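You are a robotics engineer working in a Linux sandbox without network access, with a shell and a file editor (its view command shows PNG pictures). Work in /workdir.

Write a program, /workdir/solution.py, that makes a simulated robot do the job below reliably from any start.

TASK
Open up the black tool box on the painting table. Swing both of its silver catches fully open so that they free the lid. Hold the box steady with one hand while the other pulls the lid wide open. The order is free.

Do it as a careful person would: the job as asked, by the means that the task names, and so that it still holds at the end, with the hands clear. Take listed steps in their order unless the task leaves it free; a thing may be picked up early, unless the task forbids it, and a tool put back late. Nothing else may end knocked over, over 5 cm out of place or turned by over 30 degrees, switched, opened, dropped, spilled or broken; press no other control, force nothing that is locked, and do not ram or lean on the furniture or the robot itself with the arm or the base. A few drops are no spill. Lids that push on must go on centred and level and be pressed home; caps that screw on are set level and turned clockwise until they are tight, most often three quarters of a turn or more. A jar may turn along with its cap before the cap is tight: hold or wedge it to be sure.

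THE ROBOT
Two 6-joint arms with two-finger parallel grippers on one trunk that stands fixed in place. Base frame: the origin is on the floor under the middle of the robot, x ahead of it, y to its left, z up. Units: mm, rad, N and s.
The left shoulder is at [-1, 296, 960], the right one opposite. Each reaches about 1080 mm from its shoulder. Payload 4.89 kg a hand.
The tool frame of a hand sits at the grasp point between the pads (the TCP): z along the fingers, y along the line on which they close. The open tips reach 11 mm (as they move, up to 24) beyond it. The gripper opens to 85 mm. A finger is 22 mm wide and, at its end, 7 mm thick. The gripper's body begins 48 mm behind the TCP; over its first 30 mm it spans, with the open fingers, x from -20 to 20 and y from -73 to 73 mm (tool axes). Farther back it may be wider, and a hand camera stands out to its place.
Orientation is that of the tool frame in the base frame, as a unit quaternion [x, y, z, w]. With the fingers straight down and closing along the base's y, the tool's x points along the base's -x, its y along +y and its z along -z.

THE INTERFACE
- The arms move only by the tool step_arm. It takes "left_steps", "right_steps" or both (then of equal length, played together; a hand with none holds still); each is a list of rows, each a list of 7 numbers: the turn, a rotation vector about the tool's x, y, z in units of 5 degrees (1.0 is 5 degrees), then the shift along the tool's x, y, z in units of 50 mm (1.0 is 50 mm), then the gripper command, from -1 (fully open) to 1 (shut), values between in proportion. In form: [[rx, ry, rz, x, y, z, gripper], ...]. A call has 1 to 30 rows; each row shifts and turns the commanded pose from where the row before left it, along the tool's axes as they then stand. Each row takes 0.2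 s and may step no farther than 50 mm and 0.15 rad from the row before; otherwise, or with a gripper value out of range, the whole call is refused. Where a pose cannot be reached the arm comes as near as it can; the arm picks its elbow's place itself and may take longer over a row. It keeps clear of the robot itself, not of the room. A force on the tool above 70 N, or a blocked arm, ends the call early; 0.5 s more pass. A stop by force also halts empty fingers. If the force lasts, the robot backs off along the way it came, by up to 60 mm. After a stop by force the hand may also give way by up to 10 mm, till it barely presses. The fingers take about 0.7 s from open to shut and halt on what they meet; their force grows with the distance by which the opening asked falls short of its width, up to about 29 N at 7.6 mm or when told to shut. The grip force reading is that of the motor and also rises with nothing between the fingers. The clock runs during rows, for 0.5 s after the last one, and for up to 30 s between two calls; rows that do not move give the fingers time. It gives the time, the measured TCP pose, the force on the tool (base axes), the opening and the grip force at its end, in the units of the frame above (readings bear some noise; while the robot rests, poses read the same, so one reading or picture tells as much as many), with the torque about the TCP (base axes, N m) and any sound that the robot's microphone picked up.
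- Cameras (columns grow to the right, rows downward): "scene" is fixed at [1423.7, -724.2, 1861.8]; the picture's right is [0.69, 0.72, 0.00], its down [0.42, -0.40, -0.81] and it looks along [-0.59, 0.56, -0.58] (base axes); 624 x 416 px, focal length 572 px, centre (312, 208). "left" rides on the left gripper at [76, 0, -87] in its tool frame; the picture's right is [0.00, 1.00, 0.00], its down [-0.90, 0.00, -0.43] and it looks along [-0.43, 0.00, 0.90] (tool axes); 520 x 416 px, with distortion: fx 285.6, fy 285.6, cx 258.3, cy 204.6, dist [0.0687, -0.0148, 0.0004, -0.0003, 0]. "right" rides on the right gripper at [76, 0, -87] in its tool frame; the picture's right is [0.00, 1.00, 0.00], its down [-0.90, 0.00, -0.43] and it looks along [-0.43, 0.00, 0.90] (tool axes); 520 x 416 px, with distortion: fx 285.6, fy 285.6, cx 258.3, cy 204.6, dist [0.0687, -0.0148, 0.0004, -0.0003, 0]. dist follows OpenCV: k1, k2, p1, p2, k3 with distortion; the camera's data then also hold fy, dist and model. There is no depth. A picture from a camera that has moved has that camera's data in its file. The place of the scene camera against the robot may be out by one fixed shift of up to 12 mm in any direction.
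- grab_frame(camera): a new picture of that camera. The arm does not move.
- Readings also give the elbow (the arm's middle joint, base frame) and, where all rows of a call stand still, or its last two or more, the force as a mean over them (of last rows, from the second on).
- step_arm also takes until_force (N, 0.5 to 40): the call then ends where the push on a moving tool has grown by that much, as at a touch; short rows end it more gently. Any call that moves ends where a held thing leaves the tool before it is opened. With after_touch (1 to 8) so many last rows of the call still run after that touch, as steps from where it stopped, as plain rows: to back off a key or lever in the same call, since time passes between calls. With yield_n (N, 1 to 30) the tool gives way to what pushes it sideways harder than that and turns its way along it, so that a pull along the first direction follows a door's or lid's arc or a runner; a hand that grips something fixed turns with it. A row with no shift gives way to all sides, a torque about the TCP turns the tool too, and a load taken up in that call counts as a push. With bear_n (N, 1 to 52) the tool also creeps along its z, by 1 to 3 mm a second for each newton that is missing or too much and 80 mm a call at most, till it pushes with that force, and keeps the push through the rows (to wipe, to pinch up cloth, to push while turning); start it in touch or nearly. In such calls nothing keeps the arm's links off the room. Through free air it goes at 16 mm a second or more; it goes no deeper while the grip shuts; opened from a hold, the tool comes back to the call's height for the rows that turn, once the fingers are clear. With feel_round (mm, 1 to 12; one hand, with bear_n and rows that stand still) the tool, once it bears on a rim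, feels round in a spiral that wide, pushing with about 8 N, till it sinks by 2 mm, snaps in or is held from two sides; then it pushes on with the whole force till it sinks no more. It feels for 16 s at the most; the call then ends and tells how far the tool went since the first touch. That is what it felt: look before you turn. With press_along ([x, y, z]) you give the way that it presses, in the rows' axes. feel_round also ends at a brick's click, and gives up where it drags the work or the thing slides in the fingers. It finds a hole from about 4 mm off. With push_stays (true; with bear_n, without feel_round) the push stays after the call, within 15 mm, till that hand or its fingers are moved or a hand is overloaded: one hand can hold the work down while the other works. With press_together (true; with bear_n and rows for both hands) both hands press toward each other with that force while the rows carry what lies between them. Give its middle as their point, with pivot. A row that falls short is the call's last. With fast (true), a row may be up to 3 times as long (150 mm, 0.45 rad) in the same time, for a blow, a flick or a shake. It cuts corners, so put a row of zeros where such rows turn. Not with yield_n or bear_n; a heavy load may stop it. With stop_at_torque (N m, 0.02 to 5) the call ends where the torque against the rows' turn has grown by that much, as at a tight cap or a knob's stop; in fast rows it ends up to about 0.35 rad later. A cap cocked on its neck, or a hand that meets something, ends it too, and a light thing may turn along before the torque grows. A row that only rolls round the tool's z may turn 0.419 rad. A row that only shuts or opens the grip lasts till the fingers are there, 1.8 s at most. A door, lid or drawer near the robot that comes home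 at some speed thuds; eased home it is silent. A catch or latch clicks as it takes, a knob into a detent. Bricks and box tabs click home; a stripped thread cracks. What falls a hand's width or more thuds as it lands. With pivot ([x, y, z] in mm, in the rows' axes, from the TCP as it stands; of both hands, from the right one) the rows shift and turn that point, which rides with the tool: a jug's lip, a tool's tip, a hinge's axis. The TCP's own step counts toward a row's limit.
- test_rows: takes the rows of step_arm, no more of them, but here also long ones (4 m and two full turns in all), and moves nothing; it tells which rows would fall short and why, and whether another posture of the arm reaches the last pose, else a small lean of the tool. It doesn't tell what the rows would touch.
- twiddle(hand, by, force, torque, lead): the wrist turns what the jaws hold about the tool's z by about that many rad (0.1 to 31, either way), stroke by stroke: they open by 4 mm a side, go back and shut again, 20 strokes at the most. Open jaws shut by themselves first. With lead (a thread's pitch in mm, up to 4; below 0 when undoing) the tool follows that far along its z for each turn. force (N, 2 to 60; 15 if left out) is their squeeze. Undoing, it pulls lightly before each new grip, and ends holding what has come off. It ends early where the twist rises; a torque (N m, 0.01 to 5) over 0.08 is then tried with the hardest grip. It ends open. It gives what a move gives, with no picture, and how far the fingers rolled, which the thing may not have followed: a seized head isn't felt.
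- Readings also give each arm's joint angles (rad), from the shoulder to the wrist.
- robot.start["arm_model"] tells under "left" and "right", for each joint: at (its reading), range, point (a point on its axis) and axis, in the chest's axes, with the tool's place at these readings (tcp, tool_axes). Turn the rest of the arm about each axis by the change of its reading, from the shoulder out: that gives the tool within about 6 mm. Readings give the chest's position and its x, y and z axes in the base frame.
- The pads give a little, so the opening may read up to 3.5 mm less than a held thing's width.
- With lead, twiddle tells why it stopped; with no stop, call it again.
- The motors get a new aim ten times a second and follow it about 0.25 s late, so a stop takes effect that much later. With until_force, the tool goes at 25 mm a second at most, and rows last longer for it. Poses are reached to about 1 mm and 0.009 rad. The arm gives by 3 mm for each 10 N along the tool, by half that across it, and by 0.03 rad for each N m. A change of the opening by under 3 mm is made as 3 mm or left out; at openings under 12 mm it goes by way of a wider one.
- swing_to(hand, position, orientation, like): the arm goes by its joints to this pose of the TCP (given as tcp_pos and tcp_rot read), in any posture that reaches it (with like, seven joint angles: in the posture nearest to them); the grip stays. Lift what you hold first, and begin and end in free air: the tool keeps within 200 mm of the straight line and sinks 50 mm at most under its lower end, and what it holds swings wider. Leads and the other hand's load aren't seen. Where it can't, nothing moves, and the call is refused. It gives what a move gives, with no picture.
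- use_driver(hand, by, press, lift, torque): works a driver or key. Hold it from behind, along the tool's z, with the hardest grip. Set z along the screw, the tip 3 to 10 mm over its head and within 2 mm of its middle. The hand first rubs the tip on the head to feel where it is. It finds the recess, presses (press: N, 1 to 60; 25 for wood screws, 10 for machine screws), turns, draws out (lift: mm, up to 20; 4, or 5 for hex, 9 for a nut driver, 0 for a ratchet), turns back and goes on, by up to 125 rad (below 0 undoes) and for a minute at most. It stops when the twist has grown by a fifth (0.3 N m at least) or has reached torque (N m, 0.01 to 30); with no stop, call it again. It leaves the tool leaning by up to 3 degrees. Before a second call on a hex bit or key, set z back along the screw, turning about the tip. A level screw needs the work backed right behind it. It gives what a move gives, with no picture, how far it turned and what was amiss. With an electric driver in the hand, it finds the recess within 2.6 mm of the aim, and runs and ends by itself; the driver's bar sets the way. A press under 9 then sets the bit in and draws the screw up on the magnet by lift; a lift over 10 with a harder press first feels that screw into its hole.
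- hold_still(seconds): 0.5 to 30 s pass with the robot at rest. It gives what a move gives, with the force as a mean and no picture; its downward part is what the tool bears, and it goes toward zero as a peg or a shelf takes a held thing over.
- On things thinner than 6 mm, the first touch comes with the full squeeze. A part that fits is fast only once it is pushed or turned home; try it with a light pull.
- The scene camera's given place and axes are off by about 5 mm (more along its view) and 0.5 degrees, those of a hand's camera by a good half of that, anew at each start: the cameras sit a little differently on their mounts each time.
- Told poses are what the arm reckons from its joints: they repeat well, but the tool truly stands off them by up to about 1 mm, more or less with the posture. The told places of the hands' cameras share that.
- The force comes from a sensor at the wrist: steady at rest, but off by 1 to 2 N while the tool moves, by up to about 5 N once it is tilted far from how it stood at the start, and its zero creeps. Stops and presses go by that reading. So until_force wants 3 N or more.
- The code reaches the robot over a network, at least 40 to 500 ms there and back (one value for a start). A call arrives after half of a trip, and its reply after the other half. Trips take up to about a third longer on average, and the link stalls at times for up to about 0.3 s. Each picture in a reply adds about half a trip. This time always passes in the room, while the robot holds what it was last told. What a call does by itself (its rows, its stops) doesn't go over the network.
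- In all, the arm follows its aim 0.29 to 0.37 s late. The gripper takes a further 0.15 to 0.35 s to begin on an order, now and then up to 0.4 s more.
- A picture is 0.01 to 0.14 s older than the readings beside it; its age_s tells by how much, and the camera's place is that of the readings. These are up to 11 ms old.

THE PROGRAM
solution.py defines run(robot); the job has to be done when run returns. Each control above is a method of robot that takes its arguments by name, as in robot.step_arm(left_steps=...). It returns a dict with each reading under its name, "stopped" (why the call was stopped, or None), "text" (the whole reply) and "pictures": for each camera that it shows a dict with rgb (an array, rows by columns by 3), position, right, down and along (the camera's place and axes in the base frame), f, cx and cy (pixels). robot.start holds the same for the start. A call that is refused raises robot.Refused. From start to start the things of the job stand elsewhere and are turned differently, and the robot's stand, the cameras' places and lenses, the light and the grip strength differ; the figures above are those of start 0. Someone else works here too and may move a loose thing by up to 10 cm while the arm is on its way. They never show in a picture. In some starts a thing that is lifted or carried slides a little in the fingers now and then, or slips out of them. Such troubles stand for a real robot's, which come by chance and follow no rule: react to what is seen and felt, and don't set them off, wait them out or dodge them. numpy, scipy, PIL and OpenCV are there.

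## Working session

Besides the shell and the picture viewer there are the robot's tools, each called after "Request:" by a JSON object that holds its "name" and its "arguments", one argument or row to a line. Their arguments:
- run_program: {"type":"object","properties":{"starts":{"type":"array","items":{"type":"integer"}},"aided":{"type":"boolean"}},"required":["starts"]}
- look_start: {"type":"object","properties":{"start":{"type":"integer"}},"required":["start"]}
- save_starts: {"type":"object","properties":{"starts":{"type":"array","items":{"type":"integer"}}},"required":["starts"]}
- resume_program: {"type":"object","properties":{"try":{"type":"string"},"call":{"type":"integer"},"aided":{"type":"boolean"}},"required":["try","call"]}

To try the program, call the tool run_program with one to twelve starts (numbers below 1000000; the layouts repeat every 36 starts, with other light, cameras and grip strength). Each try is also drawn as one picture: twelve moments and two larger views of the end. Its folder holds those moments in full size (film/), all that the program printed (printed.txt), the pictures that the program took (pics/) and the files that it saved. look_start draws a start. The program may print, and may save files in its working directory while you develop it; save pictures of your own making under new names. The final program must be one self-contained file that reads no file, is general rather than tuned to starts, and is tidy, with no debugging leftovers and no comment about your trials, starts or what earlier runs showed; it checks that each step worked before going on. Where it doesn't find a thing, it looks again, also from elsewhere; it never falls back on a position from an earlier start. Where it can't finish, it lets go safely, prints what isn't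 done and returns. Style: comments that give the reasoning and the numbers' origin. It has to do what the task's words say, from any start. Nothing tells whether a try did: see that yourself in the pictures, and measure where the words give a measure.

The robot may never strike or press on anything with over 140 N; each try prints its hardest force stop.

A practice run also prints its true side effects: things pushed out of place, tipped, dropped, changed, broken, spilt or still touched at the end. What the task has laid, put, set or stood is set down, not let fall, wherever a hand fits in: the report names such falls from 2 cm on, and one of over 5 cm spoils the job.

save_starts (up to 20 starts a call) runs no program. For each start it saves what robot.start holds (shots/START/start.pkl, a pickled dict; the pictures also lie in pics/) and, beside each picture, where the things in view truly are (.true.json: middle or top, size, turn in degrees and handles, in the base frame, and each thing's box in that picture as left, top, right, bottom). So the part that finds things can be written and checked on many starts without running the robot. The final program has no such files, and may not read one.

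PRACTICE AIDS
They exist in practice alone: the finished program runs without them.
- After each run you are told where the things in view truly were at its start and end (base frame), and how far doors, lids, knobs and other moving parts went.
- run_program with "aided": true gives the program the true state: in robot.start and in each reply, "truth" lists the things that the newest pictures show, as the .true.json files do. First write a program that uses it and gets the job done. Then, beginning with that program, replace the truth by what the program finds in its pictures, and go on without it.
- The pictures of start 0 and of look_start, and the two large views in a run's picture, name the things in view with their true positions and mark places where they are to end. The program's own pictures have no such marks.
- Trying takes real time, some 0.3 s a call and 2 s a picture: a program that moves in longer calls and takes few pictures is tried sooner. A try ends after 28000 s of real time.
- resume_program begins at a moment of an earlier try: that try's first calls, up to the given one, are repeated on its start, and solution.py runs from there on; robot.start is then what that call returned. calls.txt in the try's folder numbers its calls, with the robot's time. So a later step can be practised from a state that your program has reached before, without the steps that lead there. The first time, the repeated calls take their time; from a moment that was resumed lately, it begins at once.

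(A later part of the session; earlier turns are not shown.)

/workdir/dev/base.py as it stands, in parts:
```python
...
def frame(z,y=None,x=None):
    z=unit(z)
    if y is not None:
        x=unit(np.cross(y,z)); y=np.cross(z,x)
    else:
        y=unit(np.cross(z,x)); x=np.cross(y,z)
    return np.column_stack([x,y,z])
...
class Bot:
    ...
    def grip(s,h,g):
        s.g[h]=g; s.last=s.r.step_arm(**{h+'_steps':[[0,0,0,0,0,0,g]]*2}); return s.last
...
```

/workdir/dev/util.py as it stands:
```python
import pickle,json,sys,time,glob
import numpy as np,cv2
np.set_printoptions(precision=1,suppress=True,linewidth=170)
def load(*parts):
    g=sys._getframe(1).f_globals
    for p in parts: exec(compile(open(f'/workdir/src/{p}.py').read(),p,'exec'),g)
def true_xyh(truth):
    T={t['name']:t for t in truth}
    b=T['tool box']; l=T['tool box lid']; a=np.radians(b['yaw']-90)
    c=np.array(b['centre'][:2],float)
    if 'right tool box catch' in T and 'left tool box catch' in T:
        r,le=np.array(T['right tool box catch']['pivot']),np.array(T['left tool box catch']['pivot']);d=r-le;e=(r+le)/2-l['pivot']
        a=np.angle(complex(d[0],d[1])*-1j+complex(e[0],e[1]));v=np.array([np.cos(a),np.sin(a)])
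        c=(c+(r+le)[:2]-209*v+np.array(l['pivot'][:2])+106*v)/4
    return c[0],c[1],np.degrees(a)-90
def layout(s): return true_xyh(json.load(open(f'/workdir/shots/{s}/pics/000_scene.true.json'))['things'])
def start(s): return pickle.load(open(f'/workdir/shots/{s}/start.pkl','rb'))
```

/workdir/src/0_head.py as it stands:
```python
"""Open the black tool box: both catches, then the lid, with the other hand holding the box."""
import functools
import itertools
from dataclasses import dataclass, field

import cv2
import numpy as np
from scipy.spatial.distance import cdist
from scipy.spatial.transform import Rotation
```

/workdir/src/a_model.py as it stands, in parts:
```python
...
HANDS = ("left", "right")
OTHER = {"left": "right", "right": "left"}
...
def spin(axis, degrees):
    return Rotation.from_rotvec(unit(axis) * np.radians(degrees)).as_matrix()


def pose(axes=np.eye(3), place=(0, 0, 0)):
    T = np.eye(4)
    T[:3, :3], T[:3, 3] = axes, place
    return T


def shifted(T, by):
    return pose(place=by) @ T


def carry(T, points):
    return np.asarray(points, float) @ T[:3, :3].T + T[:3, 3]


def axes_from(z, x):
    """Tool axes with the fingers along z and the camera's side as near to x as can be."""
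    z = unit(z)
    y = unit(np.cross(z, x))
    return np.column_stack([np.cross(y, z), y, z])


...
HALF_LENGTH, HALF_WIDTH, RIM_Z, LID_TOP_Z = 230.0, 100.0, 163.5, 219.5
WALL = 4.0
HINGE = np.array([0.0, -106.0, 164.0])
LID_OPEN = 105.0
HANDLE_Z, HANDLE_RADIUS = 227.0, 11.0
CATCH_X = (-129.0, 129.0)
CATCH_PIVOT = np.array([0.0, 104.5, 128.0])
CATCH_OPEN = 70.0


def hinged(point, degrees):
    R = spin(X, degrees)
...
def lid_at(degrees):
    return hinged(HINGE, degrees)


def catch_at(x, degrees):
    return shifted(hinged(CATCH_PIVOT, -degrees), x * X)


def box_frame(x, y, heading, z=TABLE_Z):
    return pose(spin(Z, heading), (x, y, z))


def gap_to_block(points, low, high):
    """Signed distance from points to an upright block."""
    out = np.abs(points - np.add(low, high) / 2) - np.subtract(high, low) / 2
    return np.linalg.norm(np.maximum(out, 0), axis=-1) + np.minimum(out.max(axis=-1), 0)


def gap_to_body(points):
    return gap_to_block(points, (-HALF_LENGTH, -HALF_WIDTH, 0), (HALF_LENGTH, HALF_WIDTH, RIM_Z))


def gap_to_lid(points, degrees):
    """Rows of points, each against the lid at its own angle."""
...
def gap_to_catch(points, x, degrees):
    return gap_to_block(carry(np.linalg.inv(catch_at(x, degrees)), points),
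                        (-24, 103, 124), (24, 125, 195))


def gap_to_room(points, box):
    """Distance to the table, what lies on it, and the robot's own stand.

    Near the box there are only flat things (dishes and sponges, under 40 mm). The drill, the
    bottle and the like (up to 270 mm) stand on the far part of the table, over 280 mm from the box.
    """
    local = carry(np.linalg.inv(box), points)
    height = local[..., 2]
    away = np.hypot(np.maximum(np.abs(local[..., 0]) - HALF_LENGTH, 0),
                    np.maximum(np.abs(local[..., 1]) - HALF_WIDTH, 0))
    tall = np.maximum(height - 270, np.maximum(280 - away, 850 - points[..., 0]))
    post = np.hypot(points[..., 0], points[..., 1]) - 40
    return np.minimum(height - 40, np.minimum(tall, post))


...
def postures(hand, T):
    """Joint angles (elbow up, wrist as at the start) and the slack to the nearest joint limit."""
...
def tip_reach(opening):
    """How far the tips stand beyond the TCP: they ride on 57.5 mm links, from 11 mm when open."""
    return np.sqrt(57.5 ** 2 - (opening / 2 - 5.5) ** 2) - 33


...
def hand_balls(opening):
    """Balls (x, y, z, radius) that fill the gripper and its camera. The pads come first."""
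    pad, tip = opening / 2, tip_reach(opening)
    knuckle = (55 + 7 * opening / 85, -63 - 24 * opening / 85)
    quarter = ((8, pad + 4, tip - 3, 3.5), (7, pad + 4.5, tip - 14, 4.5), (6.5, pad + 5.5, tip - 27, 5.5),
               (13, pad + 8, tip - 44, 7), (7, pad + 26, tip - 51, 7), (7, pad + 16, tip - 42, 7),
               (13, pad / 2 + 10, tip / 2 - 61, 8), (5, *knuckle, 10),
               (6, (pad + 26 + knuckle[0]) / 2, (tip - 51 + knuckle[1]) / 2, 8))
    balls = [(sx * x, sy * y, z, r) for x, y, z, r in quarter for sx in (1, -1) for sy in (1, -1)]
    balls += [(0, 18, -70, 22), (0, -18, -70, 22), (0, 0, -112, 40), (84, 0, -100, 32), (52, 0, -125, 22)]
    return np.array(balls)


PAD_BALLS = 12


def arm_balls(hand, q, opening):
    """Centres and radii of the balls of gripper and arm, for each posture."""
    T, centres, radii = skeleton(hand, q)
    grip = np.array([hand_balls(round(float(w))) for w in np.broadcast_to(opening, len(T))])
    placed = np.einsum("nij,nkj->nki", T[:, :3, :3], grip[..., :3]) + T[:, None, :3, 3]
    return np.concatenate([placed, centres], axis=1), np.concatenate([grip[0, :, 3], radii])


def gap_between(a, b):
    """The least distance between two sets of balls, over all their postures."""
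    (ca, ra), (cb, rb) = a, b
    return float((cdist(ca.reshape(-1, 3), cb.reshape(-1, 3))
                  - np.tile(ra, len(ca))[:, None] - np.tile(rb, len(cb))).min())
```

```bash
cd /workdir; python3 - <<'E'
s=open('src/a_model.py').read()
s=s.replace("balls += [(0, 18, -70, 22), (0, -18, -70, 22), (0, 0, -112, 40), (84, 0, -100, 32), (52, 0, -125, 22)]",
"balls += [(0, 18, -70, 22), (0, -18, -70, 22), (0, 0, -112, 40),\n              (84, 0, -100, 28), (52, 0, -125, 22), (-47, 0, -112, 22)]")
s=s.replace("""    post = np.hypot(points[..., 0], points[..., 1]) - 40
    return np.minimum(height - 40, np.minimum(tall, post))
""","""    return np.minimum(height - 40, tall)


def gap_to_stand(points):
    \"\"\"Distance to the beam that carries the arms and to the post on its middle.\"\"\"
    return np.minimum(gap_to_block(points, (-100, -560, 0), (170, 560, 965)),
                      np.hypot(points[..., 0] - 30, points[..., 1]) - 70)
""").replace("Distance to the table, what lies on it, and the robot's own stand.","Distance to the table and what lies on it.")
s=s.replace("PAD_BALLS = 12\n","""# The balls of arm_balls, by part.
PADS, GRIPPER, LINKS = slice(0, 12), slice(0, 42), slice(42, None)
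UPPER_LINKS, BELOW_SHOULDER = slice(42, 61), np.r_[0:42, 49:73]
""")
s=s.replace("CATCH_OPEN = 70.0\n","CATCH_OPEN = 70.0\nTAB = np.array([0.0, 117.0, 193.0])\nLIP_Y = 106.0\n")
open('src/a_model.py','w').write(s)
s=open('src/0_head.py').read()
s=s.replace("import itertools\n","import itertools\nfrom collections import namedtuple\n")
open('src/0_head.py','w').write(s)
E
cat > src/b_moves.py <<'E'


# --------------------------------------------------------------------------------------
# Manoeuvres, in the box's frame. Each comes in many variants of the hand's lean and roll;
# keys() gives the poses by which the planner judges a variant. The first key is where the
# hand waits and takes its last look, and the last key is where it is clear of the box again.
# --------------------------------------------------------------------------------------
Key = namedtuple("Key", "pose opening lid touch", defaults=(0.0, 0.0, ""))
STAND_OFF = 55.0


def backed(T, by):
    return shifted(T, -by * T[:3, 2])


def fingertip(axes, point, toward):
    """The pose that puts the foremost spot of the shut fingertips (22 by 14 mm) at a point."""
    side = np.clip(axes.T @ toward / 0.15, -1, 1)
    return pose(axes, point - axes @ (11 * side[0], 7 * side[1], tip_reach(0)))


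def leaning_axes(leans, headings, rolls):
    """Fingers that point down, leaning by each amount toward each side, with each roll."""
    for lean in leans:
        for heading in np.arange(headings if lean else 1) * 360 / headings:
            for roll in np.arange(rolls) * 360 / rolls:
                yield lean, spin(Z, heading) @ spin(Y, 180 - lean) @ spin(Z, roll)


@dataclass(eq=False)
class LidPress:
    """Shut fingertips bear on the closed lid. The empty box would tip over as a catch is pulled."""
    axes: np.ndarray
    spot: np.ndarray
    cost: float

    @classmethod
    def variants(cls, x):
        # Behind the handle the press has the longest lever against tipping forward.
        return [cls(axes, np.array([along, across, LID_TOP_Z]),
                    lean / 90 + abs(along - x) / 500 + (across + 50) / 300)
                for lean, axes in leaning_axes((0, 25, 40, 55), 8, 6)
                for along in (-130, -50, 50, 130) for across in (-50, 45) if abs(along - x) < 200]

    def at(self, height):
        return fingertip(self.axes, self.spot + height * Z, -Z)

    def keys(self):
        return [Key(self.at(STAND_OFF)), Key(self.at(0), touch="lid"), Key(self.at(STAND_OFF))]


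@dataclass(eq=False)
class CatchStroke:
    """Shut fingertips drag a catch off its keeper by its top, then push it down from behind."""
    axes: np.ndarray
    x: float
    cost: float
    FREED = 36.0

    @classmethod
    def variants(cls, x):
        return [cls(axes, x, lean / 90) for lean, axes in leaning_axes((0, 12, 22, 32, 42, 52), 16, 12)]

    def on_tab(self, degrees, height=0.0):
        return fingertip(self.axes, carry(catch_at(self.x, degrees), TAB) + height * Z, -Z)

    def behind(self, degrees, height=0.0):
        # 58 mm from the pivot is 8 mm inside the circle of the catch's hook.
        point = carry(catch_at(self.x, degrees), CATCH_PIVOT + 58 * Z) + height * Z
        return fingertip(self.axes, point, catch_at(0, 55)[:3, 1])

    def keys(self):
        poses = [self.on_tab(0), self.on_tab(self.FREED), self.behind(25), self.behind(50), self.behind(78)]
        return [Key(self.on_tab(0, STAND_OFF)), *(Key(T, touch="catch") for T in poses),
                Key(self.behind(70, 100))]


@dataclass(eq=False)
class RimHold:
    """Both shut fingertips brace the wall near a front corner, then bear on its rim.

    The body is too wide for the jaws, and its rim is bare only once the lid stands ajar.
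    """
    axes: np.ndarray
    spot: np.ndarray
    inward: np.ndarray
    cost: float
    AJAR = 12.0

    @classmethod
    def variants(cls):
        spots = [((s * HALF_LENGTH, 68), -s * X) for s in (1, -1)]
        spots += [((s * 195, HALF_WIDTH), -Y) for s in (1, -1)]
        found = []
        for (place, inward), yaw, dip, roll in itertools.product(
                spots, range(-60, 61, 15), (8, 16, 26, 36), (0, 180)):
            z = spin(Z, yaw) @ inward * np.cos(np.radians(dip)) - Z * np.sin(np.radians(dip))
            found.append(cls(axes_from(z, Z) @ spin(Z, roll), np.array([*place, RIM_Z]), inward,
                             abs(yaw) / 100 + abs(dip - 16) / 50 + roll / 400))
        return found

    def at_wall(self, depth):
        # 14 mm under the rim the wall stands at its full width, and the lid passes the fingers.
        return fingertip(self.axes, self.spot - 14 * Z + depth * self.inward, self.inward)

    def on_rim(self, height, depth=0.0):
        # The fingers cross the rim's inner edge 13 mm behind their tips.
        under = (-11 * np.sign(self.axes[2, 0]), 0, tip_reach(0) - 13)
        return pose(self.axes, self.spot + (WALL + depth) * self.inward + height * Z - self.axes @ under)

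    def keys(self):
        return [Key(self.at_wall(-STAND_OFF)), Key(self.at_wall(0), touch="body"),
                Key(self.on_rim(8, -30), lid=self.AJAR), Key(self.on_rim(8), lid=self.AJAR, touch="body"),
                Key(self.on_rim(0), lid=self.AJAR, touch="body"),
                Key(self.on_rim(25, -STAND_OFF - 20), lid=LID_OPEN)]


@dataclass(eq=False)
class HandleGrip:
    """The jaws take the bar on the lid and turn with it. They may lean along the bar only."""
    grip: np.ndarray
    lids: tuple
    cost: float
    OPENING = 46.0

    @classmethod
    def variants(cls, lids):
        found = []
        for along, lean, tilt, roll in itertools.product(
                (-50, -25, 0, 25, 50), range(-60, 61, 10), (-7, 0, 7), (0, 180)):
            axes = spin(X, tilt) @ spin(Y, 180 - lean) @ spin(Z, roll)
            # The pads reach as far round the bar as the lid lets them: to 2 mm above it.
            corner = (11 * np.clip(-axes[2, 0] / 0.15, -1, 1), 0, tip_reach(2 * HANDLE_RADIUS))
            under_bar = HANDLE_Z - LID_TOP_Z - 2 - 18 * abs(np.sin(np.radians(tilt)))
            point = (along, 0, HANDLE_Z) - under_bar * spin(X, tilt)[:, 2]
            found.append(cls(pose(axes, point - axes @ corner), lids,
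                             (lean / 60) ** 2 * 0.6 + abs(tilt) / 10 + abs(along) / 200))
        return found

    def at(self, degrees, height=0.0):
        return lid_at(degrees) @ shifted(self.grip, height * Z)

    def keys(self):
        first, last = self.lids[0], self.lids[-1]
        return [Key(self.at(first, STAND_OFF), self.OPENING, first),
                *(Key(self.at(a), self.OPENING if a in (first, last) else 22, a, "lid") for a in self.lids),
                Key(self.at(last, STAND_OFF), self.OPENING, last)]


@dataclass(eq=False)
class LipLift:
    """From the front, one fingertip lifts the lid by its lip and goes under its edge.

    As the lid rises, its front wall leans over between the jaws. They pinch it before the lid's
    weight passes over the hinge, at about 72 degrees.
    """
    along: float
    yaw: float
    roll: float
    dips: tuple
    cost: float
    PINCH_AT = 60.0

    @classmethod
    def variants(cls):
        return [cls(along, yaw, roll, (first, middle, last),
                    abs(yaw) / 60 + abs(along) / 100 + first / 30 + (middle + 15) / 30 + abs(last - 15) / 50)
                for along, yaw, roll, first, middle, last in itertools.product(
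                    (-15, 0, 15), range(-50, 51, 10), (0, 180), (0, 8, 16), (-15, -8, 0), (15, 28))]

    def opening(self, degrees):
        # Wide enough for the wall where it passes the upper fingertip, with 10 mm to spare.
        return float(np.interp(degrees, (12, 30, 45, 55, self.PINCH_AT, LID_OPEN), (80, 64, 42, 28, 26, 26)))

    def at(self, degrees, depth, opening, drop=0.0):
        """The lower pad lies under the edge of the lid, its tip so deep behind the lip."""
        dip = np.interp(degrees, (10, self.PINCH_AT, LID_OPEN), self.dips)
        level = spin(X, dip)
        axes = level @ spin(Z, self.yaw) @ np.column_stack([X, Z, -Y])
        corner = (-11 * np.clip(self.yaw / 10, -1, 1), -opening / 2, tip_reach(opening))
        edge = carry(lid_at(degrees), (self.along, HALF_WIDTH - WALL, HINGE[2]))
        tip = edge + level @ (0, LIP_Y - HALF_WIDTH + WALL - depth, -drop)
        return pose(axes @ spin(Z, self.roll), tip - axes @ corner)

    def keys(self):
        wide = self.opening(0)
        return [Key(self.at(0, -STAND_OFF, wide, 6), wide), Key(self.at(0, 6, wide, 6), wide, 0, "body lid"),
                *(Key(self.at(a, 28, self.opening(a)), self.opening(a), a, "body lid")
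                  for a in (6, 12, 28, 44, 60, 75, 90, LID_OPEN)),
                Key(self.at(LID_OPEN, -STAND_OFF, 40, 14), 40, LID_OPEN)]
E
cat > src/c_plan.py <<'E'


# --------------------------------------------------------------------------------------
# Planning: which hand does what, in which variant, and how it gets there.
# --------------------------------------------------------------------------------------
@dataclass
class Scene:
    """What is believed of the box."""
    box: np.ndarray
    lid: float = 0.0
    catches: tuple = (0.0, 0.0)


def gap_to_box(points, lid, catches):
    gaps = [gap_to_body(points), gap_to_lid(points, lid)]
    return np.min(gaps + [gap_to_catch(points, x, a) for x, a in zip(CATCH_X, catches)], axis=0)


def gripper_gaps(keys, catches):
    """For each key, the gripper's distance to the box, but for the pads to what they are to touch."""
    balls = np.array([hand_balls(round(k.opening)) for k in keys])
    T = np.array([k.pose for k in keys])
    points = np.einsum("nij,nkj->nki", T[:, :3, :3], balls[..., :3]) + T[:, None, :3, 3]
    parts = [("body", gap_to_body(points)), ("lid", gap_to_lid(points, [k.lid for k in keys]))]
    parts += [("catch", gap_to_catch(points, x, a)) for x, a in zip(CATCH_X, catches)]
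    for name, gaps in parts:
        gaps[np.array([name in k.touch for k in keys]), PADS] = np.inf
    return np.min([gaps - balls[..., 3] for _, gaps in parts], axis=(0, 2))


def arm_gaps(hand, q, opening, scene, lid):
    """The balls of each posture, and their least distance to anything but the box, or the
    links' to the box."""
    centres, radii = arm_balls(hand, q, opening)
    links = carry(np.linalg.inv(scene.box), centres[:, LINKS])
    own = np.linalg.norm(centres[:, 36:42, None] - centres[:, None, UPPER_LINKS], axis=-1)
    gaps = (gap_to_box(links, lid, scene.catches) - radii[LINKS],
            gap_to_room(centres, scene.box) - radii + 15,
            (gap_to_stand(centres) - radii)[:, BELOW_SHOULDER],
            (own - radii[36:42, None] - radii[UPPER_LINKS]).min(axis=-1) + 15)
    return centres, radii, np.min([g.min(axis=-1) for g in gaps], axis=0)


class Family:
    """The variants of a manoeuvre in which the gripper keeps clear of the box."""

    def __init__(self, variants, catches):
        keys = [v.keys() for v in variants]
        gap = gripper_gaps([k for ks in keys for k in ks], catches).reshape(len(keys), -1).min(axis=1)
        kept = np.flatnonzero(gap > 3)
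        self.variants = [variants[i] for i in kept]
        self.merit = np.minimum(gap[kept], 9) / 6 - [v.cost for v in self.variants]
        self.poses = np.array([[k.pose for k in keys[i]] for i in kept])
        self.openings = np.array([k.opening for k in keys[0]])
        self.lids = np.array([k.lid for k in keys[0]])

    def options(self, hand, scene, most=160):
        """The variants that this arm can carry out, best first."""
        n = len(self.lids)
        q, slack = postures(hand, scene.box @ self.poses)
        q, slack = q.reshape(-1, n, 6), slack.reshape(-1, n).min(axis=1)
        merit = self.merit + np.minimum(slack, 0.35) * 5
        # A joint that jumps between two keys has wrapped round, or passes a singular posture.
        smooth = np.abs(np.diff(q, axis=1)).max(axis=(1, 2)) < 0.9
        order = [i for i in np.argsort(-merit) if slack[i] > 0.06 and smooth[i]]
        order = order[:most // 2] + order[most // 2::max(1, len(order) // (most // 2))]
        found = []
        for i in order:
            centres, radii, gaps = arm_gaps(hand, q[i], self.openings, scene, self.lids)
            if gaps.min() > 20:
                found.append(Option(hand, self.variants[i], merit[i] + min(gaps.min(), 50) / 60,
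                                    q[i], (centres, radii)))
        return sorted(found, key=lambda o: -o.merit)


Option = namedtuple("Option", "hand how merit q balls")


def best_pair(working, holding, scene):
    """The best way to share a step between the hands: (merit, worker, holder), or None."""
    best = None
    for hand in HANDS:
        workers = working.options(hand, scene)
        holders = holding.options(OTHER[hand], scene) if workers else []
        for a in workers:
            for b in holders:
                if best and a.merit + b.merit <= best[0]:
                    break
                gap = gap_between(a.balls, b.balls)
                merit = a.merit + b.merit - max(70 - gap, 0) / 50
                if gap > 35 and (best is None or merit > best[0]):
                    best = merit, a, b
    return best


@functools.lru_cache(maxsize=None)
def catch_families(index):
    x = CATCH_X[index]
    return Family(CatchStroke.variants(x), (0, 0)), Family(LidPress.variants(x), (0, 0))


@functools.lru_cache(maxsize=None)
def lid_families():
    catches = (CATCH_OPEN, CATCH_OPEN)
    return (Family(HandleGrip.variants((0, 12, 28, 44, 60, 75, 90, LID_OPEN)), catches),
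            Family(LipLift.variants(), catches), Family(RimHold.variants(), catches))
E
cat > dev/t.py <<'E'
from util import *
load('0_head','a_model','b_moves','c_plan')
t=time.time()
for f in catch_families(0)+lid_families(): print(len(f.variants))
print(time.time()-t)
def lean(a): z=a[:,2]; return f"({np.degrees(np.arcsin(z[0])):3.0f},{np.degrees(np.arcsin(z[1])):3.0f})"
for s in range(36):
    x,y,h=layout(s); sc=Scene(box_frame(x,y,h)); t=time.time()
    out=f"{s:2} {x:4.0f} {y:4.0f} {(h+270)%360-180:4.0f}"
    for i in (0,1):
        p=best_pair(*catch_families(i),sc)
        out+=' | '+(f"{p[0]:.1f} {p[1].hand[0]} {lean(p[1].how.axes)} {lean(p[2].how.axes)}" if p else '-'*25)
    sc.catches=(70,70);H,F,R=lid_families()
    p=best_pair(H,R,sc); out+=' | H '+(f"{p[0]:.1f} {p[1].hand[0]} {lean(p[1].how.grip[:3,:3])} {p[2].how.spot[0]:4.0f}" if p else '-'*20)
    p=best_pair(F,R,sc); out+=' | F '+(f"{p[0]:.1f} {p[1].hand[0]} {p[1].how.yaw} {p[1].how.dips} {p[2].how.spot[0]:4.0f}" if p else '-')
    print(out,f"{time.time()-t:.1f}s")
E
python3 dev/t.py
```

```text
231
805
324
864
64
2.003427267074585
 0  851  -37   -3 | ------------------------- | ------------------------- | H -------------------- | F - 0.6s
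 1  850 -175   -5 | ------------------------- | ------------------------- | H -------------------- | F - 0.0s
 2  796  -21   43 | ------------------------- | ------------------------- | H -------------------- | F - 0.1s
 3  856  190 -152 | ------------------------- | ------------------------- | H -------------------- | F - 0.5s
 4  764  -32   91 | ------------------------- | ------------------------- | H -------------------- | F - 0.3s
 5  746  232   71 | ------------------------- | ------------------------- | H -------------------- | F - 0.2s
 6  758 -122   10 | ------------------------- | ------------------------- | H -------------------- | F - 0.1s
 7  883   -6  147 | ------------------------- | ------------------------- | H -------------------- | F - 0.4s
 8  784 -132  144 | ------------------------- | ------------------------- | H -------------------- | F - 0.5s
 9  854  264 -136 | ------------------------- | ------------------------- | H -------------------- | F - 0.5s
10  731   18 -142 | ------------------------- | ------------------------- | H -------------------- | F - 0.6s
11  836   80  -73 | ------------------------- | ------------------------- | H -------------------- | F - 0.2s
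12  717  236    2 | ------------------------- | ------------------------- | H -------------------- | F - 0.0s
13  817   18   35 | ------------------------- | ------------------------- | H -------------------- | F - 0.1s
14  789   67    4 | ------------------------- | ------------------------- | H -------------------- | F - 0.1s
15  788  -32   91 | ------------------------- | ------------------------- | H -------------------- | F - 0.3s
16  774   47  136 | ------------------------- | ------------------------- | H -------------------- | F - 0.6s
17  785  -76   77 | ------------------------- | ------------------------- | H -------------------- | F - 0.3s
18  777 -113  -50 | ------------------------- | ------------------------- | H -------------------- | F - 0.2s
19  889  166  -24 | ------------------------- | ------------------------- | H -------------------- | F - 0.0s
20  752  -54   21 | ------------------------- | ------------------------- | H -------------------- | F - 0.1s
21  768  103 -144 | ------------------------- | ------------------------- | H -------------------- | F - 0.6s
22  768  274  115 | ------------------------- | ------------------------- | H -------------------- | F - 0.3s
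23  665 -236 -180 | ------------------------- | ------------------------- | H -------------------- | F - 0.6s
24  848  -42 -133 | ------------------------- | ------------------------- | H -------------------- | F - 0.5s
25  775  338 -100 | ------------------------- | ------------------------- | H -------------------- | F - 0.3s
26  844  -78  -82 | ------------------------- | ------------------------- | H -------------------- | F - 0.2s
27  843   97  -86 | ------------------------- | ------------------------- | H -------------------- | F - 0.3s
28  827 -168 -174 | ------------------------- | ------------------------- | H -------------------- | F - 0.5s
29  804  -66  170 | ------------------------- | ------------------------- | H -------------------- | F - 0.6s
30  792  -82  -65 | ------------------------- | ------------------------- | H -------------------- | F - 0.2s
31  854 -167   37 | ------------------------- | ------------------------- | H -------------------- | F - 0.1s
32  815  158  -61 | ------------------------- | ------------------------- | H -------------------- | F - 0.1s
33  806 -326  173 | ------------------------- | ------------------------- | H -------------------- | F - 0.4s
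34  754  203  -77 | ------------------------- | ------------------------- | H -------------------- | F - 0.3s
35  747  191  136 | ------------------------- | ------------------------- | H -------------------- | F - 0.4s
```

```bash
cd /workdir; cat > dev/t.py <<'E'
from util import *
load('0_head','a_model','b_moves','c_plan')
x,y,h=layout(29); sc=Scene(box_frame(x,y,h))
q=np.array([[0.3,0,1,1,1.57,0.3]]);hand='right'
centres, radii = arm_balls(hand, q, 0); print(centres.shape)
own = np.linalg.norm(centres[:, 36:42, None] - centres[:, None, UPPER_LINKS], axis=-1)
print((own - radii[36:42, None] - radii[UPPER_LINKS]).min(axis=-1))
print(gap_to_room(centres, sc.box) - radii + 15)
print((gap_to_stand(centres) - radii)[:, BELOW_SHOULDER])
for v in RimHold.variants()[:144:2]:
    print(v.spot, v.axes[:,2], gripper_gaps(v.keys(),(70,70)))
E
python3 dev/t.py | head -50
```

```text
(1, 73, 3)
[[181.  158.  122.5 127.4 124.1 158.2]]
[[425.1 425.1 422.5 422.5 435.1 435.1 422.5 422.5 435.  435.  422.  422.  440.  440.  414.  414.  434.  434.  420.  420.  434.  434.  420.  420.  439.  439.  413.
  413.  429.  429.  419.  419.  432.  432.  420.  420.  412.  412.  394.  490.  464.  365.   -1.   69.8 140.7 211.5 282.3 353.2 424.  418.  418.  418.  435.  461.5
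  487.9 514.4 540.9 565.1 525.7 486.3 446.9 441.4 456.1 470.8 485.5 504.6 466.4 428.2 417.8 438.8 398.8 391.  391. ]]
[[351.1 354.2 366.  368.9 350.8 354.3 363.8 367.2 349.9 354.2 362.  366.1 341.5 347.7 365.7 371.6 340.7 360.8 354.  373.4 344.2 356.5 357.3 369.3 339.8 347.6 364.
  371.4 331.  372.9 340.6 381.7 336.1 367.2 347.6 377.9 335.1 348.7 323.6 259.3 294.  385.4 298.8 221.2 145.1 299.3 291.7 288.3 289.1 294.  303.  315.8 332.  351.3
  371.4 328.6 287.3 248.2 235.6 261.4 289.6 319.7 320.7 320.6 320.6 320.6]]
[230.   68.  163.5] [-0.5  0.9 -0.1] [ 46.6  -8.4   5.3 -24.6 -18.   62.6]
[230.   68.  163.5] [-0.5  0.8 -0.3] [ 46.3  -8.5   4.  -26.  -26.7  63.7]
[230.   68.  163.5] [-0.4  0.8 -0.4] [ 45.6  -9.4   1.3 -28.7 -29.4  63.1]
[230.   68.  163.5] [-0.4  0.7 -0.6] [ 43.4 -11.6  -2.6 -30.2 -32.   62.7]
[230.   68.  163.5] [-0.7  0.7 -0.1] [55.6 10.  15.  -4.3 -2.9 62.9]
[230.   68.  163.5] [-0.7  0.7 -0.3] [56.2 13.2 14.3 -6.4 -6.5 62.3]
[230.   68.  163.5] [-0.6  0.6 -0.4] [ 56.5  12.   13.6  -9.8 -10.5  61.7]
[230.   68.  163.5] [-0.6  0.6 -0.6] [ 56.6  10.1  13.3 -13.8 -14.   61. ]
[230.   68.  163.5] [-0.9  0.5 -0.1] [55.7 11.5 14.2  2.5  7.1 62.2]
[230.   68.  163.5] [-0.8  0.5 -0.3] [56.2 13.2 13.5  0.8  3.  61.5]
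[230.   68.  163.5] [-0.8  0.4 -0.4] [56.5 12.7 12.8 -2.8 -2.1 60.9]
[230.   68.  163.5] [-0.7  0.4 -0.6] [56.6 11.4 12.6 -7.2 -6.  59.2]
[230.   68.  163.5] [-1.   0.3 -0.1] [55.4 12.4 13.5  4.1 11.1 62.1]
[230.   68.  163.5] [-0.9  0.2 -0.3] [55.9 13.1 13.4  1.7  8.6 61.4]
[230.   68.  163.5] [-0.9  0.2 -0.4] [56.2 12.6 12.8  0.1  3.1 60.9]
[230.   68.  163.5] [-0.8  0.2 -0.6] [56.3 11.9 12.6 -2.1 -2.5 58.4]
[230.   68.  163.5] [-1.   0.  -0.1] [54.8 12.6 13.5  5.3 12.3 62.7]
[230.   68.  163.5] [-1.   0.  -0.3] [55.2 13.  13.1  2.9 10.  62.1]
[230.   68.  163.5] [-0.9  0.  -0.4] [55.5 12.4 13.4  0.4  6.3 61.5]
[230.   68.  163.5] [-0.8  0.  -0.6] [55.7 11.8 13.3 -0.2  0.  58.7]
[230.   68.  163.5] [-1.  -0.3 -0.1] [55.4 12.4 13.7  5.3 13.1 62.1]
[230.   68.  163.5] [-0.9 -0.2 -0.3] [55.9 13.1 13.4  3.9 10.8 61.4]
[230.   68.  163.5] [-0.9 -0.2 -0.4] [56.2 12.6 12.8  1.   4.5 60.9]
[230.   68.  163.5] [-0.8 -0.2 -0.6] [56.3 11.9 12.6 -2.5 -2.2 58.4]
[230.   68.  163.5] [-0.9 -0.5 -0.1] [55.7 11.5 13.4  5.3  7.7 62.2]
[230.   68.  163.5] [-0.8 -0.5 -0.3] [56.2 13.2 13.1  4.5  8.1 61.5]
[230.   68.  163.5] [-0.8 -0.4 -0.4] [56.5 12.7 12.8 -0.9  1.6 60.9]
[230.   68.  163.5] [-0.7 -0.4 -0.6] [56.6 11.4 12.6 -5.4 -4.6 59.2]
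[230.   68.  163.5] [-0.7 -0.7 -0.1] [55.6 10.  14.   4.4  2.2 62.9]
[230.   68.  163.5] [-0.7 -0.7 -0.3] [56.2 13.2 13.7  0.   4.9 62.3]
[230.   68.  163.5] [-0.6 -0.6 -0.4] [56.5 12.  13.6 -4.2 -0.9 61.7]
[230.   68.  163.5] [-0.6 -0.6 -0.6] [56.6 10.1 13.3 -8.4 -4.9 61. ]
[230.   68.  163.5] [-0.5 -0.9 -0.1] [55.4  7.9 15.3  0.2 -1.9 64.3]
[230.   68.  163.5] [-0.5 -0.8 -0.3] [55.8  8.2 15.1 -4.5  0.9 63.7]
[230.   68.  163.5] [-0.4 -0.8 -0.4] [56.1  6.7 11.6 -9.1 -1.3 63.1]
[230.   68.  163.5] [-0.4 -0.7 -0.6] [ 56.2   5.    7.1 -11.9  -4.8  62.7]
[-230.    68.   163.5] [ 0.5 -0.9 -0.1] [55.4  7.9 15.3  0.2 -1.9 64.3]
[-230.    68.   163.5] [ 0.5 -0.8 -0.3] [55.8  8.2 15.1 -4.5  0.9 63.7]
[-230.    68.   163.5] [ 0.4 -0.8 -0.4] [56.1  6.7 11.6 -9.1 -1.3 63.1]
[-230.    68.   163.5] [ 0.4 -0.7 -0.6] [ 56.2   5.    7.1 -11.9  -4.8  62.7]
[-230.    68.   163.5] [ 0.7 -0.7 -0.1] [55.6 10.  14.   4.4  2.2 62.9]
[-230.    68.   163.5] [ 0.7 -0.7 -0.3] [56.2 13.2 13.7  0.   4.9 62.3]
```

```bash
cd /workdir; python3 - <<'E'
s=open('src/c_plan.py').read()
s=s.replace("""            gap_to_room(centres, scene.box) - radii + 15,
            (gap_to_stand(centres) - radii)[:, BELOW_SHOULDER],
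""","""            (np.minimum(gap_to_room(centres, scene.box) + 15, gap_to_stand(centres)) - radii)[:, BELOW_SHOULDER],
""")
open('src/c_plan.py','w').write(s)
s=open('src/b_moves.py').read()
s=s.replace("AJAR = 12.0","AJAR = 15.0").replace("self.on_rim(8","self.on_rim(6").replace("(0, 12, 28, 44","(0, 15, 30, 45")
open('src/b_moves.py','w').write(s)
E
cat > dev/reach.py <<'E'
from util import *
load('0_head','a_model','b_moves','c_plan')
t=time.time()
print([len(f.variants) for f in catch_families(0)+lid_families()],time.time()-t)
def lean(a): z=a[:,2]; return f"({np.degrees(np.arcsin(z[0])):3.0f},{np.degrees(np.arcsin(z[1])):3.0f})"
for s in range(36):
    x,y,h=layout(s); sc=Scene(box_frame(x,y,h)); t=time.time()
    out=f"{s:2} {x:4.0f} {y:4.0f} {(h+270)%360-180:4.0f}"
    for i in (0,1):
        p=best_pair(*catch_families(i),sc)
        out+='|'+(f"{p[0]:.1f} {p[1].hand[0]} {lean(p[1].how.axes)} {lean(p[2].how.axes)}" if p else '-')
    sc.catches=(70,70);H,F,R=lid_families()
    p=best_pair(H,R,sc); out+='|H '+(f"{p[0]:.1f} {p[1].hand[0]} {lean(p[1].how.grip[:3,:3])} {p[2].how.spot[0]:4.0f}" if p else '-')
    p=best_pair(F,R,sc); out+='|F '+(f"{p[0]:.1f} {p[1].hand[0]} {p[1].how.yaw} {p[1].how.dips} {p[2].how.spot[0]:4.0f}" if p else '-')
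    print(out,f"{time.time()-t:.0f}s")
E
python3 dev/reach.py
```

```text
[231, 805, 324, 864, 132] 2.055372714996338
 0  851  -37   -3|-|-|H -|F - 1s
 1  850 -175   -5|-|-|H -|F - 0s
 2  796  -21   43|7.5 l ( 22,-22) ( 17, 17)|-|H 4.7 r ( 60, -3) -230|F - 0s
 3  856  190 -152|7.2 r ( 15,-38) (-27,-27)|7.5 r ( -0,-32) (-25,  0)|H -|F 5.9 l -20 (16, 0, 15) -195 4s
 4  764  -32   91|7.8 l ( -0,-32) (  0,  0)|7.5 l ( 22,-22) (  0,  0)|H 4.1 r ( 40, -5) -195|F 4.5 l 30 (16, 0, 15) -230 1s
 5  746  232   71|7.5 l ( -0,-32) (  0, 25)|7.1 l ( 28,-28) ( 27, 27)|H -|F - 0s
 6  758 -122   10|-|-|H -|F - 0s
 7  883   -6  147|7.5 l (-22,-22) ( 25,  0)|7.0 l (-22,-22) ( 27,-27)|H -|F 5.6 r 30 (16, 0, 15)  195 1s
 8  784 -132  144|7.8 l (-22,-22) (  0,  0)|7.4 l (-22,-22) ( 25,  0)|H -|F 4.5 r 40 (16, 0, 15)  195 1s
 9  854  264 -136|7.3 r ( -0,-42) (-17,-17)|7.8 r ( -0,-32) (  0,  0)|H -|F 4.9 l -30 (16, 0, 28) -195 1s
10  731   18 -142|7.4 r (-22,-22) (-25,  0)|7.8 r (-22,-22) (  0,  0)|H -|F 6.7 r 0 (8, -15, 15)  195 4s
11  836   80  -73|-|7.8 r (-22,-22) (  0,  0)|H 5.5 l (-50, -4)  195|F 2.3 r -40 (16, 0, 15)  230 1s
12  717  236    2|-|-|H 5.7 r (-50, -4) -230|F - 0s
13  817   18   35|7.3 l ( 47,-18) ( 17, 17)|-|H -|F - 0s
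14  789   67    4|-|-|H 3.6 r (-50, -4) -230|F - 0s
15  788  -32   91|7.8 l ( -0,-32) (  0,  0)|7.4 l ( 22,-22) ( 17, 17)|H 4.1 r ( 40, -5) -195|F 4.4 l 30 (16, 0, 15) -230 1s
16  774   47  136|7.8 l (-22,-22) (  0,  0)|7.2 l ( -0,-32) ( 40,  0)|H -|F 6.6 l 0 (8, -15, 15) -195 1s
17  785  -76   77|7.8 l ( 22,-22) (  0,  0)|7.2 l ( 47,-18) (  0,  0)|H 5.6 r ( 40, -5) -195|F 3.7 l 30 (16, 0, 15) -230 1s
18  777 -113  -50|6.5 r (-47,-18) (  0, 25)|7.5 r (-22,-22) ( 17, 17)|H -|F - 0s
19  889  166  -24|-|-|H -|F - 0s
20  752  -54   21|7.4 l ( 47,-18) (  0,  0)|-|H -|F - 0s
21  768  103 -144|7.4 r (-22,-22) (-25,  0)|7.8 r (-22,-22) (  0,  0)|H -|F 5.5 r 0 (8, -8, 15)  195 3s
22  768  274  115|7.5 l ( -0,-32) ( 25,  0)|7.0 l ( 22,-22) ( 40,  0)|H -|F 4.6 l 30 (16, 0, 15) -230 0s
23  665 -236 -180|7.2 l (-47,-18) (  0,  0)|7.8 l (-22,-22) (  0,  0)|H -|F 5.6 l -30 (16, 0, 28) -230 1s
24  848  -42 -133|7.1 r (-22,-22) (-25,  0)|7.5 r (-22,-22) (-17, 17)|H -|F 6.4 r -10 (8, -15, 15)  230 2s
25  775  338 -100|6.7 r (-34,-34) (-25,  0)|7.8 r (-22,-22) (  0,  0)|H -|F - 4s
26  844  -78  -82|7.0 r (-38,-15) (-27, 27)|7.5 r (-22,-22) (  0, 25)|H 5.5 l (-50, -4)  195|F - 0s
27  843   97  -86|7.1 r (-47,-18) (-17, 17)|7.8 r (-22,-22) (  0,  0)|H 4.9 l (-40, -5)  195|F 4.9 r -30 (16, 0, 15)  230 3s
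28  827 -168 -174|7.2 l (-34,-34) ( 17,-17)|7.3 l (-22,-22) ( 17,-17)|H -|F 6.7 r 0 (8, -8, 15)  195 1s
29  804  -66  170|7.5 l (-22,-22) ( 25,  0)|7.3 l (-15,-38) ( 27,-27)|H -|F 6.4 r 0 (8, -8, 15)  195 1s
30  792  -82  -65|7.1 r (-38,-15) (-17, 17)|7.5 r (-22,-22) ( 17, 17)|H 5.8 l (-50, -4)  195|F - 0s
31  854 -167   37|7.4 l ( 47,-18) (  0,  0)|-|H 5.4 r ( 50, -4) -230|F - 0s
32  815  158  -61|-|7.8 r (-22,-22) (  0,  0)|H 5.4 l (-50, -4)  230|F - 0s
33  806 -326  173|6.5 r ( -0,-32) (-35,-35)|7.4 l (-22,-22) ( 17,-17)|H -|F 6.6 r 0 (8, -8, 15)  195 1s
34  754  203  -77|7.4 r (-47,-18) (  0,  0)|7.8 r (-22,-22) (  0,  0)|H 6.7 l ( 10,  0)  195|F 3.8 r -40 (8, 0, 15)  230 6s
35  747  191  136|7.5 l ( 22,-22) ( 17, 17)|7.2 l ( 22,-22) ( 25,  0)|H -|F 6.5 l 10 (16, -15, 15) -230 1s
```

```bash
cd /workdir; cat > dev/t.py <<'E'
from util import *
load('0_head','a_model','b_moves','c_plan')
for lean in (0,12,22,30):
  for roll in (0,45,90,180):
    a=spin(Z,90)@spin(Y,180-lean)@spin(Z,roll)
    v=CatchStroke(a,129,0)
    ks=[Key(T,touch='catch') for T in [v.on_tab(0),v.on_tab(20),v.on_tab(40),v.on_tab(55),v.on_tab(70),v.behind(25),v.behind(35),v.behind(45),v.behind(60),v.behind(78)]]
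    print(lean,roll,a[:,2],a[:,0],gripper_gaps(ks,(70,70)))
E
python3 dev/t.py | head -50
```

```text
0 0 [ 0.  0. -1.] [-0. -1. -0.] [ 8.4 24.9 40.3 31.8 15.2  4.2 11.8 18.9 27.1 16.8]
0 45 [ 0.  0. -1.] [-0.7 -0.7 -0. ] [ 7.9 18.9 26.  25.7 17.9 -1.1  2.7  7.5  7.6  3.5]
0 90 [ 0.  0. -1.] [-1.  0. -0.] [ 9.6 16.9 20.1 17.2 10.8  4.4  5.  10.5  5.9 -1.1]
0 180 [ 0.  0. -1.] [0. 1. 0.] [ 8.4 24.9 40.3 38.  21.5  4.2 11.8 18.9 27.1 24.3]
12 0 [ 0.   0.2 -1. ] [-0.  -1.  -0.2] [12.5 26.3 28.6 13.9 -2.7 -5.7  2.6  9.8 11.3 -5.7]
12 45 [ 0.   0.2 -1. ] [-0.7 -0.7 -0.1] [  9.8  18.7  21.8  16.8   2.9 -10.4  -8.6  -3.1  -7.6 -15.6]
12 90 [ 0.   0.2 -1. ] [-1.  0. -0.] [  6.5  11.2   9.5   1.9  -0.7  -4.5  -7.2  -0.8  -9.5 -17. ]
12 180 [ 0.   0.2 -1. ] [0.  1.  0.2] [12.5 26.3 40.6 38.2 21.1 -5.7  2.6  9.8 13.4 15.4]
22 0 [ 0.   0.4 -0.9] [-0.  -0.9 -0.4] [  7.   18.7  10.1  -4.6 -21.2 -12.4  -4.1   0.4 -10.9 -27.8]
22 45 [ 0.   0.4 -0.9] [-0.7 -0.7 -0.3] [  4.5   9.9   9.6   1.1 -11.3 -16.6 -17.2 -11.5 -17.8 -29.2]
22 90 [ 0.   0.4 -0.9] [-1.  0. -0.] [  2.1   1.7  -3.7 -11.6 -13.9 -11.  -14.7 -12.2 -19.7 -31.8]
22 180 [ 0.   0.4 -0.9] [0.  0.9 0.4] [  7.   18.7  28.   26.4   9.8 -12.4  -4.1   0.4   1.8  -0.9]
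30 0 [ 0.   0.5 -0.9] [-0.  -0.9 -0.5] [  3.6   8.4  -6.7 -21.4 -37.9 -12.7  -9.6 -16.1 -28.1 -45. ]
30 45 [ 0.   0.5 -0.9] [-0.7 -0.6 -0.4] [  1.1   2.7   0.8  -9.8 -24.8 -16.  -15.7 -17.7 -20.8 -32.2]
30 90 [ 0.   0.5 -0.9] [-1.  0. -0.] [ -1.6  -5.5 -11.3 -22.9 -23.  -16.8 -17.1 -20.9 -26.5 -32.6]
30 180 [ 0.   0.5 -0.9] [0.  0.9 0.5] [  3.6  12.9  17.8  13.5  -3.  -12.7  -4.4  -4.9  -4.6 -10.2]
```

```bash
cd /workdir; python3 - <<'E'
s=open('src/c_plan.py').read()
s=s.replace("Family(CatchStroke.variants(x), (0, 0))","Family(CatchStroke.variants(x), (CATCH_OPEN, CATCH_OPEN))")
open('src/c_plan.py','w').write(s)
s=open('src/b_moves.py').read()
s=s.replace("FREED = 36.0","FREED = 45.0").replace("self.behind(25), self.behind(50)","self.behind(37), self.behind(56)")
open('src/b_moves.py','w').write(s)
E
cat > dev/t.py <<'E'
from util import *
load('0_head','a_model','b_moves','c_plan')
H,F,R=lid_families(); D=Family(HandleGrip.variants((0,)),(0,0))
for s in [0,1,2,5,6,12,13,14,18,19,20,25,31,32]:
    x,y,h=layout(s)
    out=f"{s:2} {x:4.0f} {y:4.0f} {(h+270)%360-180:4.0f}"
    for dx in (0,-40):
        sc=Scene(box_frame(x+dx,y,h),0,(70,70))
        for n,f in (('H',H),('R',R),('D',D)): out+=f" {n} "+str([len(f.options(k,sc)) for k in HANDS])
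        p=best_pair(H,R,sc); out+=' -> '+(f"{p[0]:.1f} {p[1].hand}" if p else '-')+' |'
    print(out)
E
python3 dev/t.py | head -50
```

```text
 0  851  -37   -3 H [0, 8] R [0, 0] D [14, 48] -> - | H [7, 9] R [0, 0] D [47, 87] -> - |
 1  850 -175   -5 H [0, 7] R [0, 0] D [0, 85] -> - | H [0, 7] R [0, 2] D [8, 143] -> - |
 2  796  -21   43 H [1, 3] R [24, 0] D [107, 60] -> 4.7 right | H [0, 7] R [24, 0] D [127, 115] -> 5.1 right |
 5  746  232   71 H [0, 0] R [36, 0] D [122, 1] -> - | H [0, 0] R [36, 0] D [126, 4] -> - |
 6  758 -122   10 H [9, 0] R [6, 0] D [79, 142] -> - | H [8, 0] R [8, 0] D [105, 142] -> - |
12  717  236    2 H [0, 7] R [9, 4] D [151, 39] -> 5.7 right | H [0, 7] R [8, 6] D [137, 63] -> 5.8 right |
13  817   18   35 H [4, 0] R [15, 0] D [107, 0] -> - | H [3, 0] R [17, 0] D [127, 9] -> - |
14  789   67    4 H [9, 8] R [2, 0] D [119, 54] -> 3.6 right | H [9, 9] R [6, 0] D [122, 89] -> 4.6 right |
18  777 -113  -50 H [0, 2] R [0, 30] D [0, 156] -> - | H [0, 0] R [0, 29] D [20, 127] -> - |
19  889  166  -24 H [0, 4] R [0, 9] D [1, 14] -> - | H [0, 5] R [0, 11] D [34, 28] -> - |
20  752  -54   21 H [7, 0] R [16, 0] D [116, 140] -> - | H [6, 0] R [20, 0] D [138, 155] -> - |
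25  775  338 -100 H [0, 0] R [24, 18] D [137, 0] -> - | H [12, 0] R [23, 17] D [156, 0] -> 5.8 left |
31  854 -167   37 H [0, 9] R [15, 2] D [29, 77] -> 5.4 right | H [0, 9] R [15, 1] D [49, 133] -> 5.1 right |
32  815  158  -61 H [9, 0] R [10, 29] D [141, 18] -> 5.4 left | H [9, 0] R [9, 31] D [126, 27] -> 5.1 left |
```

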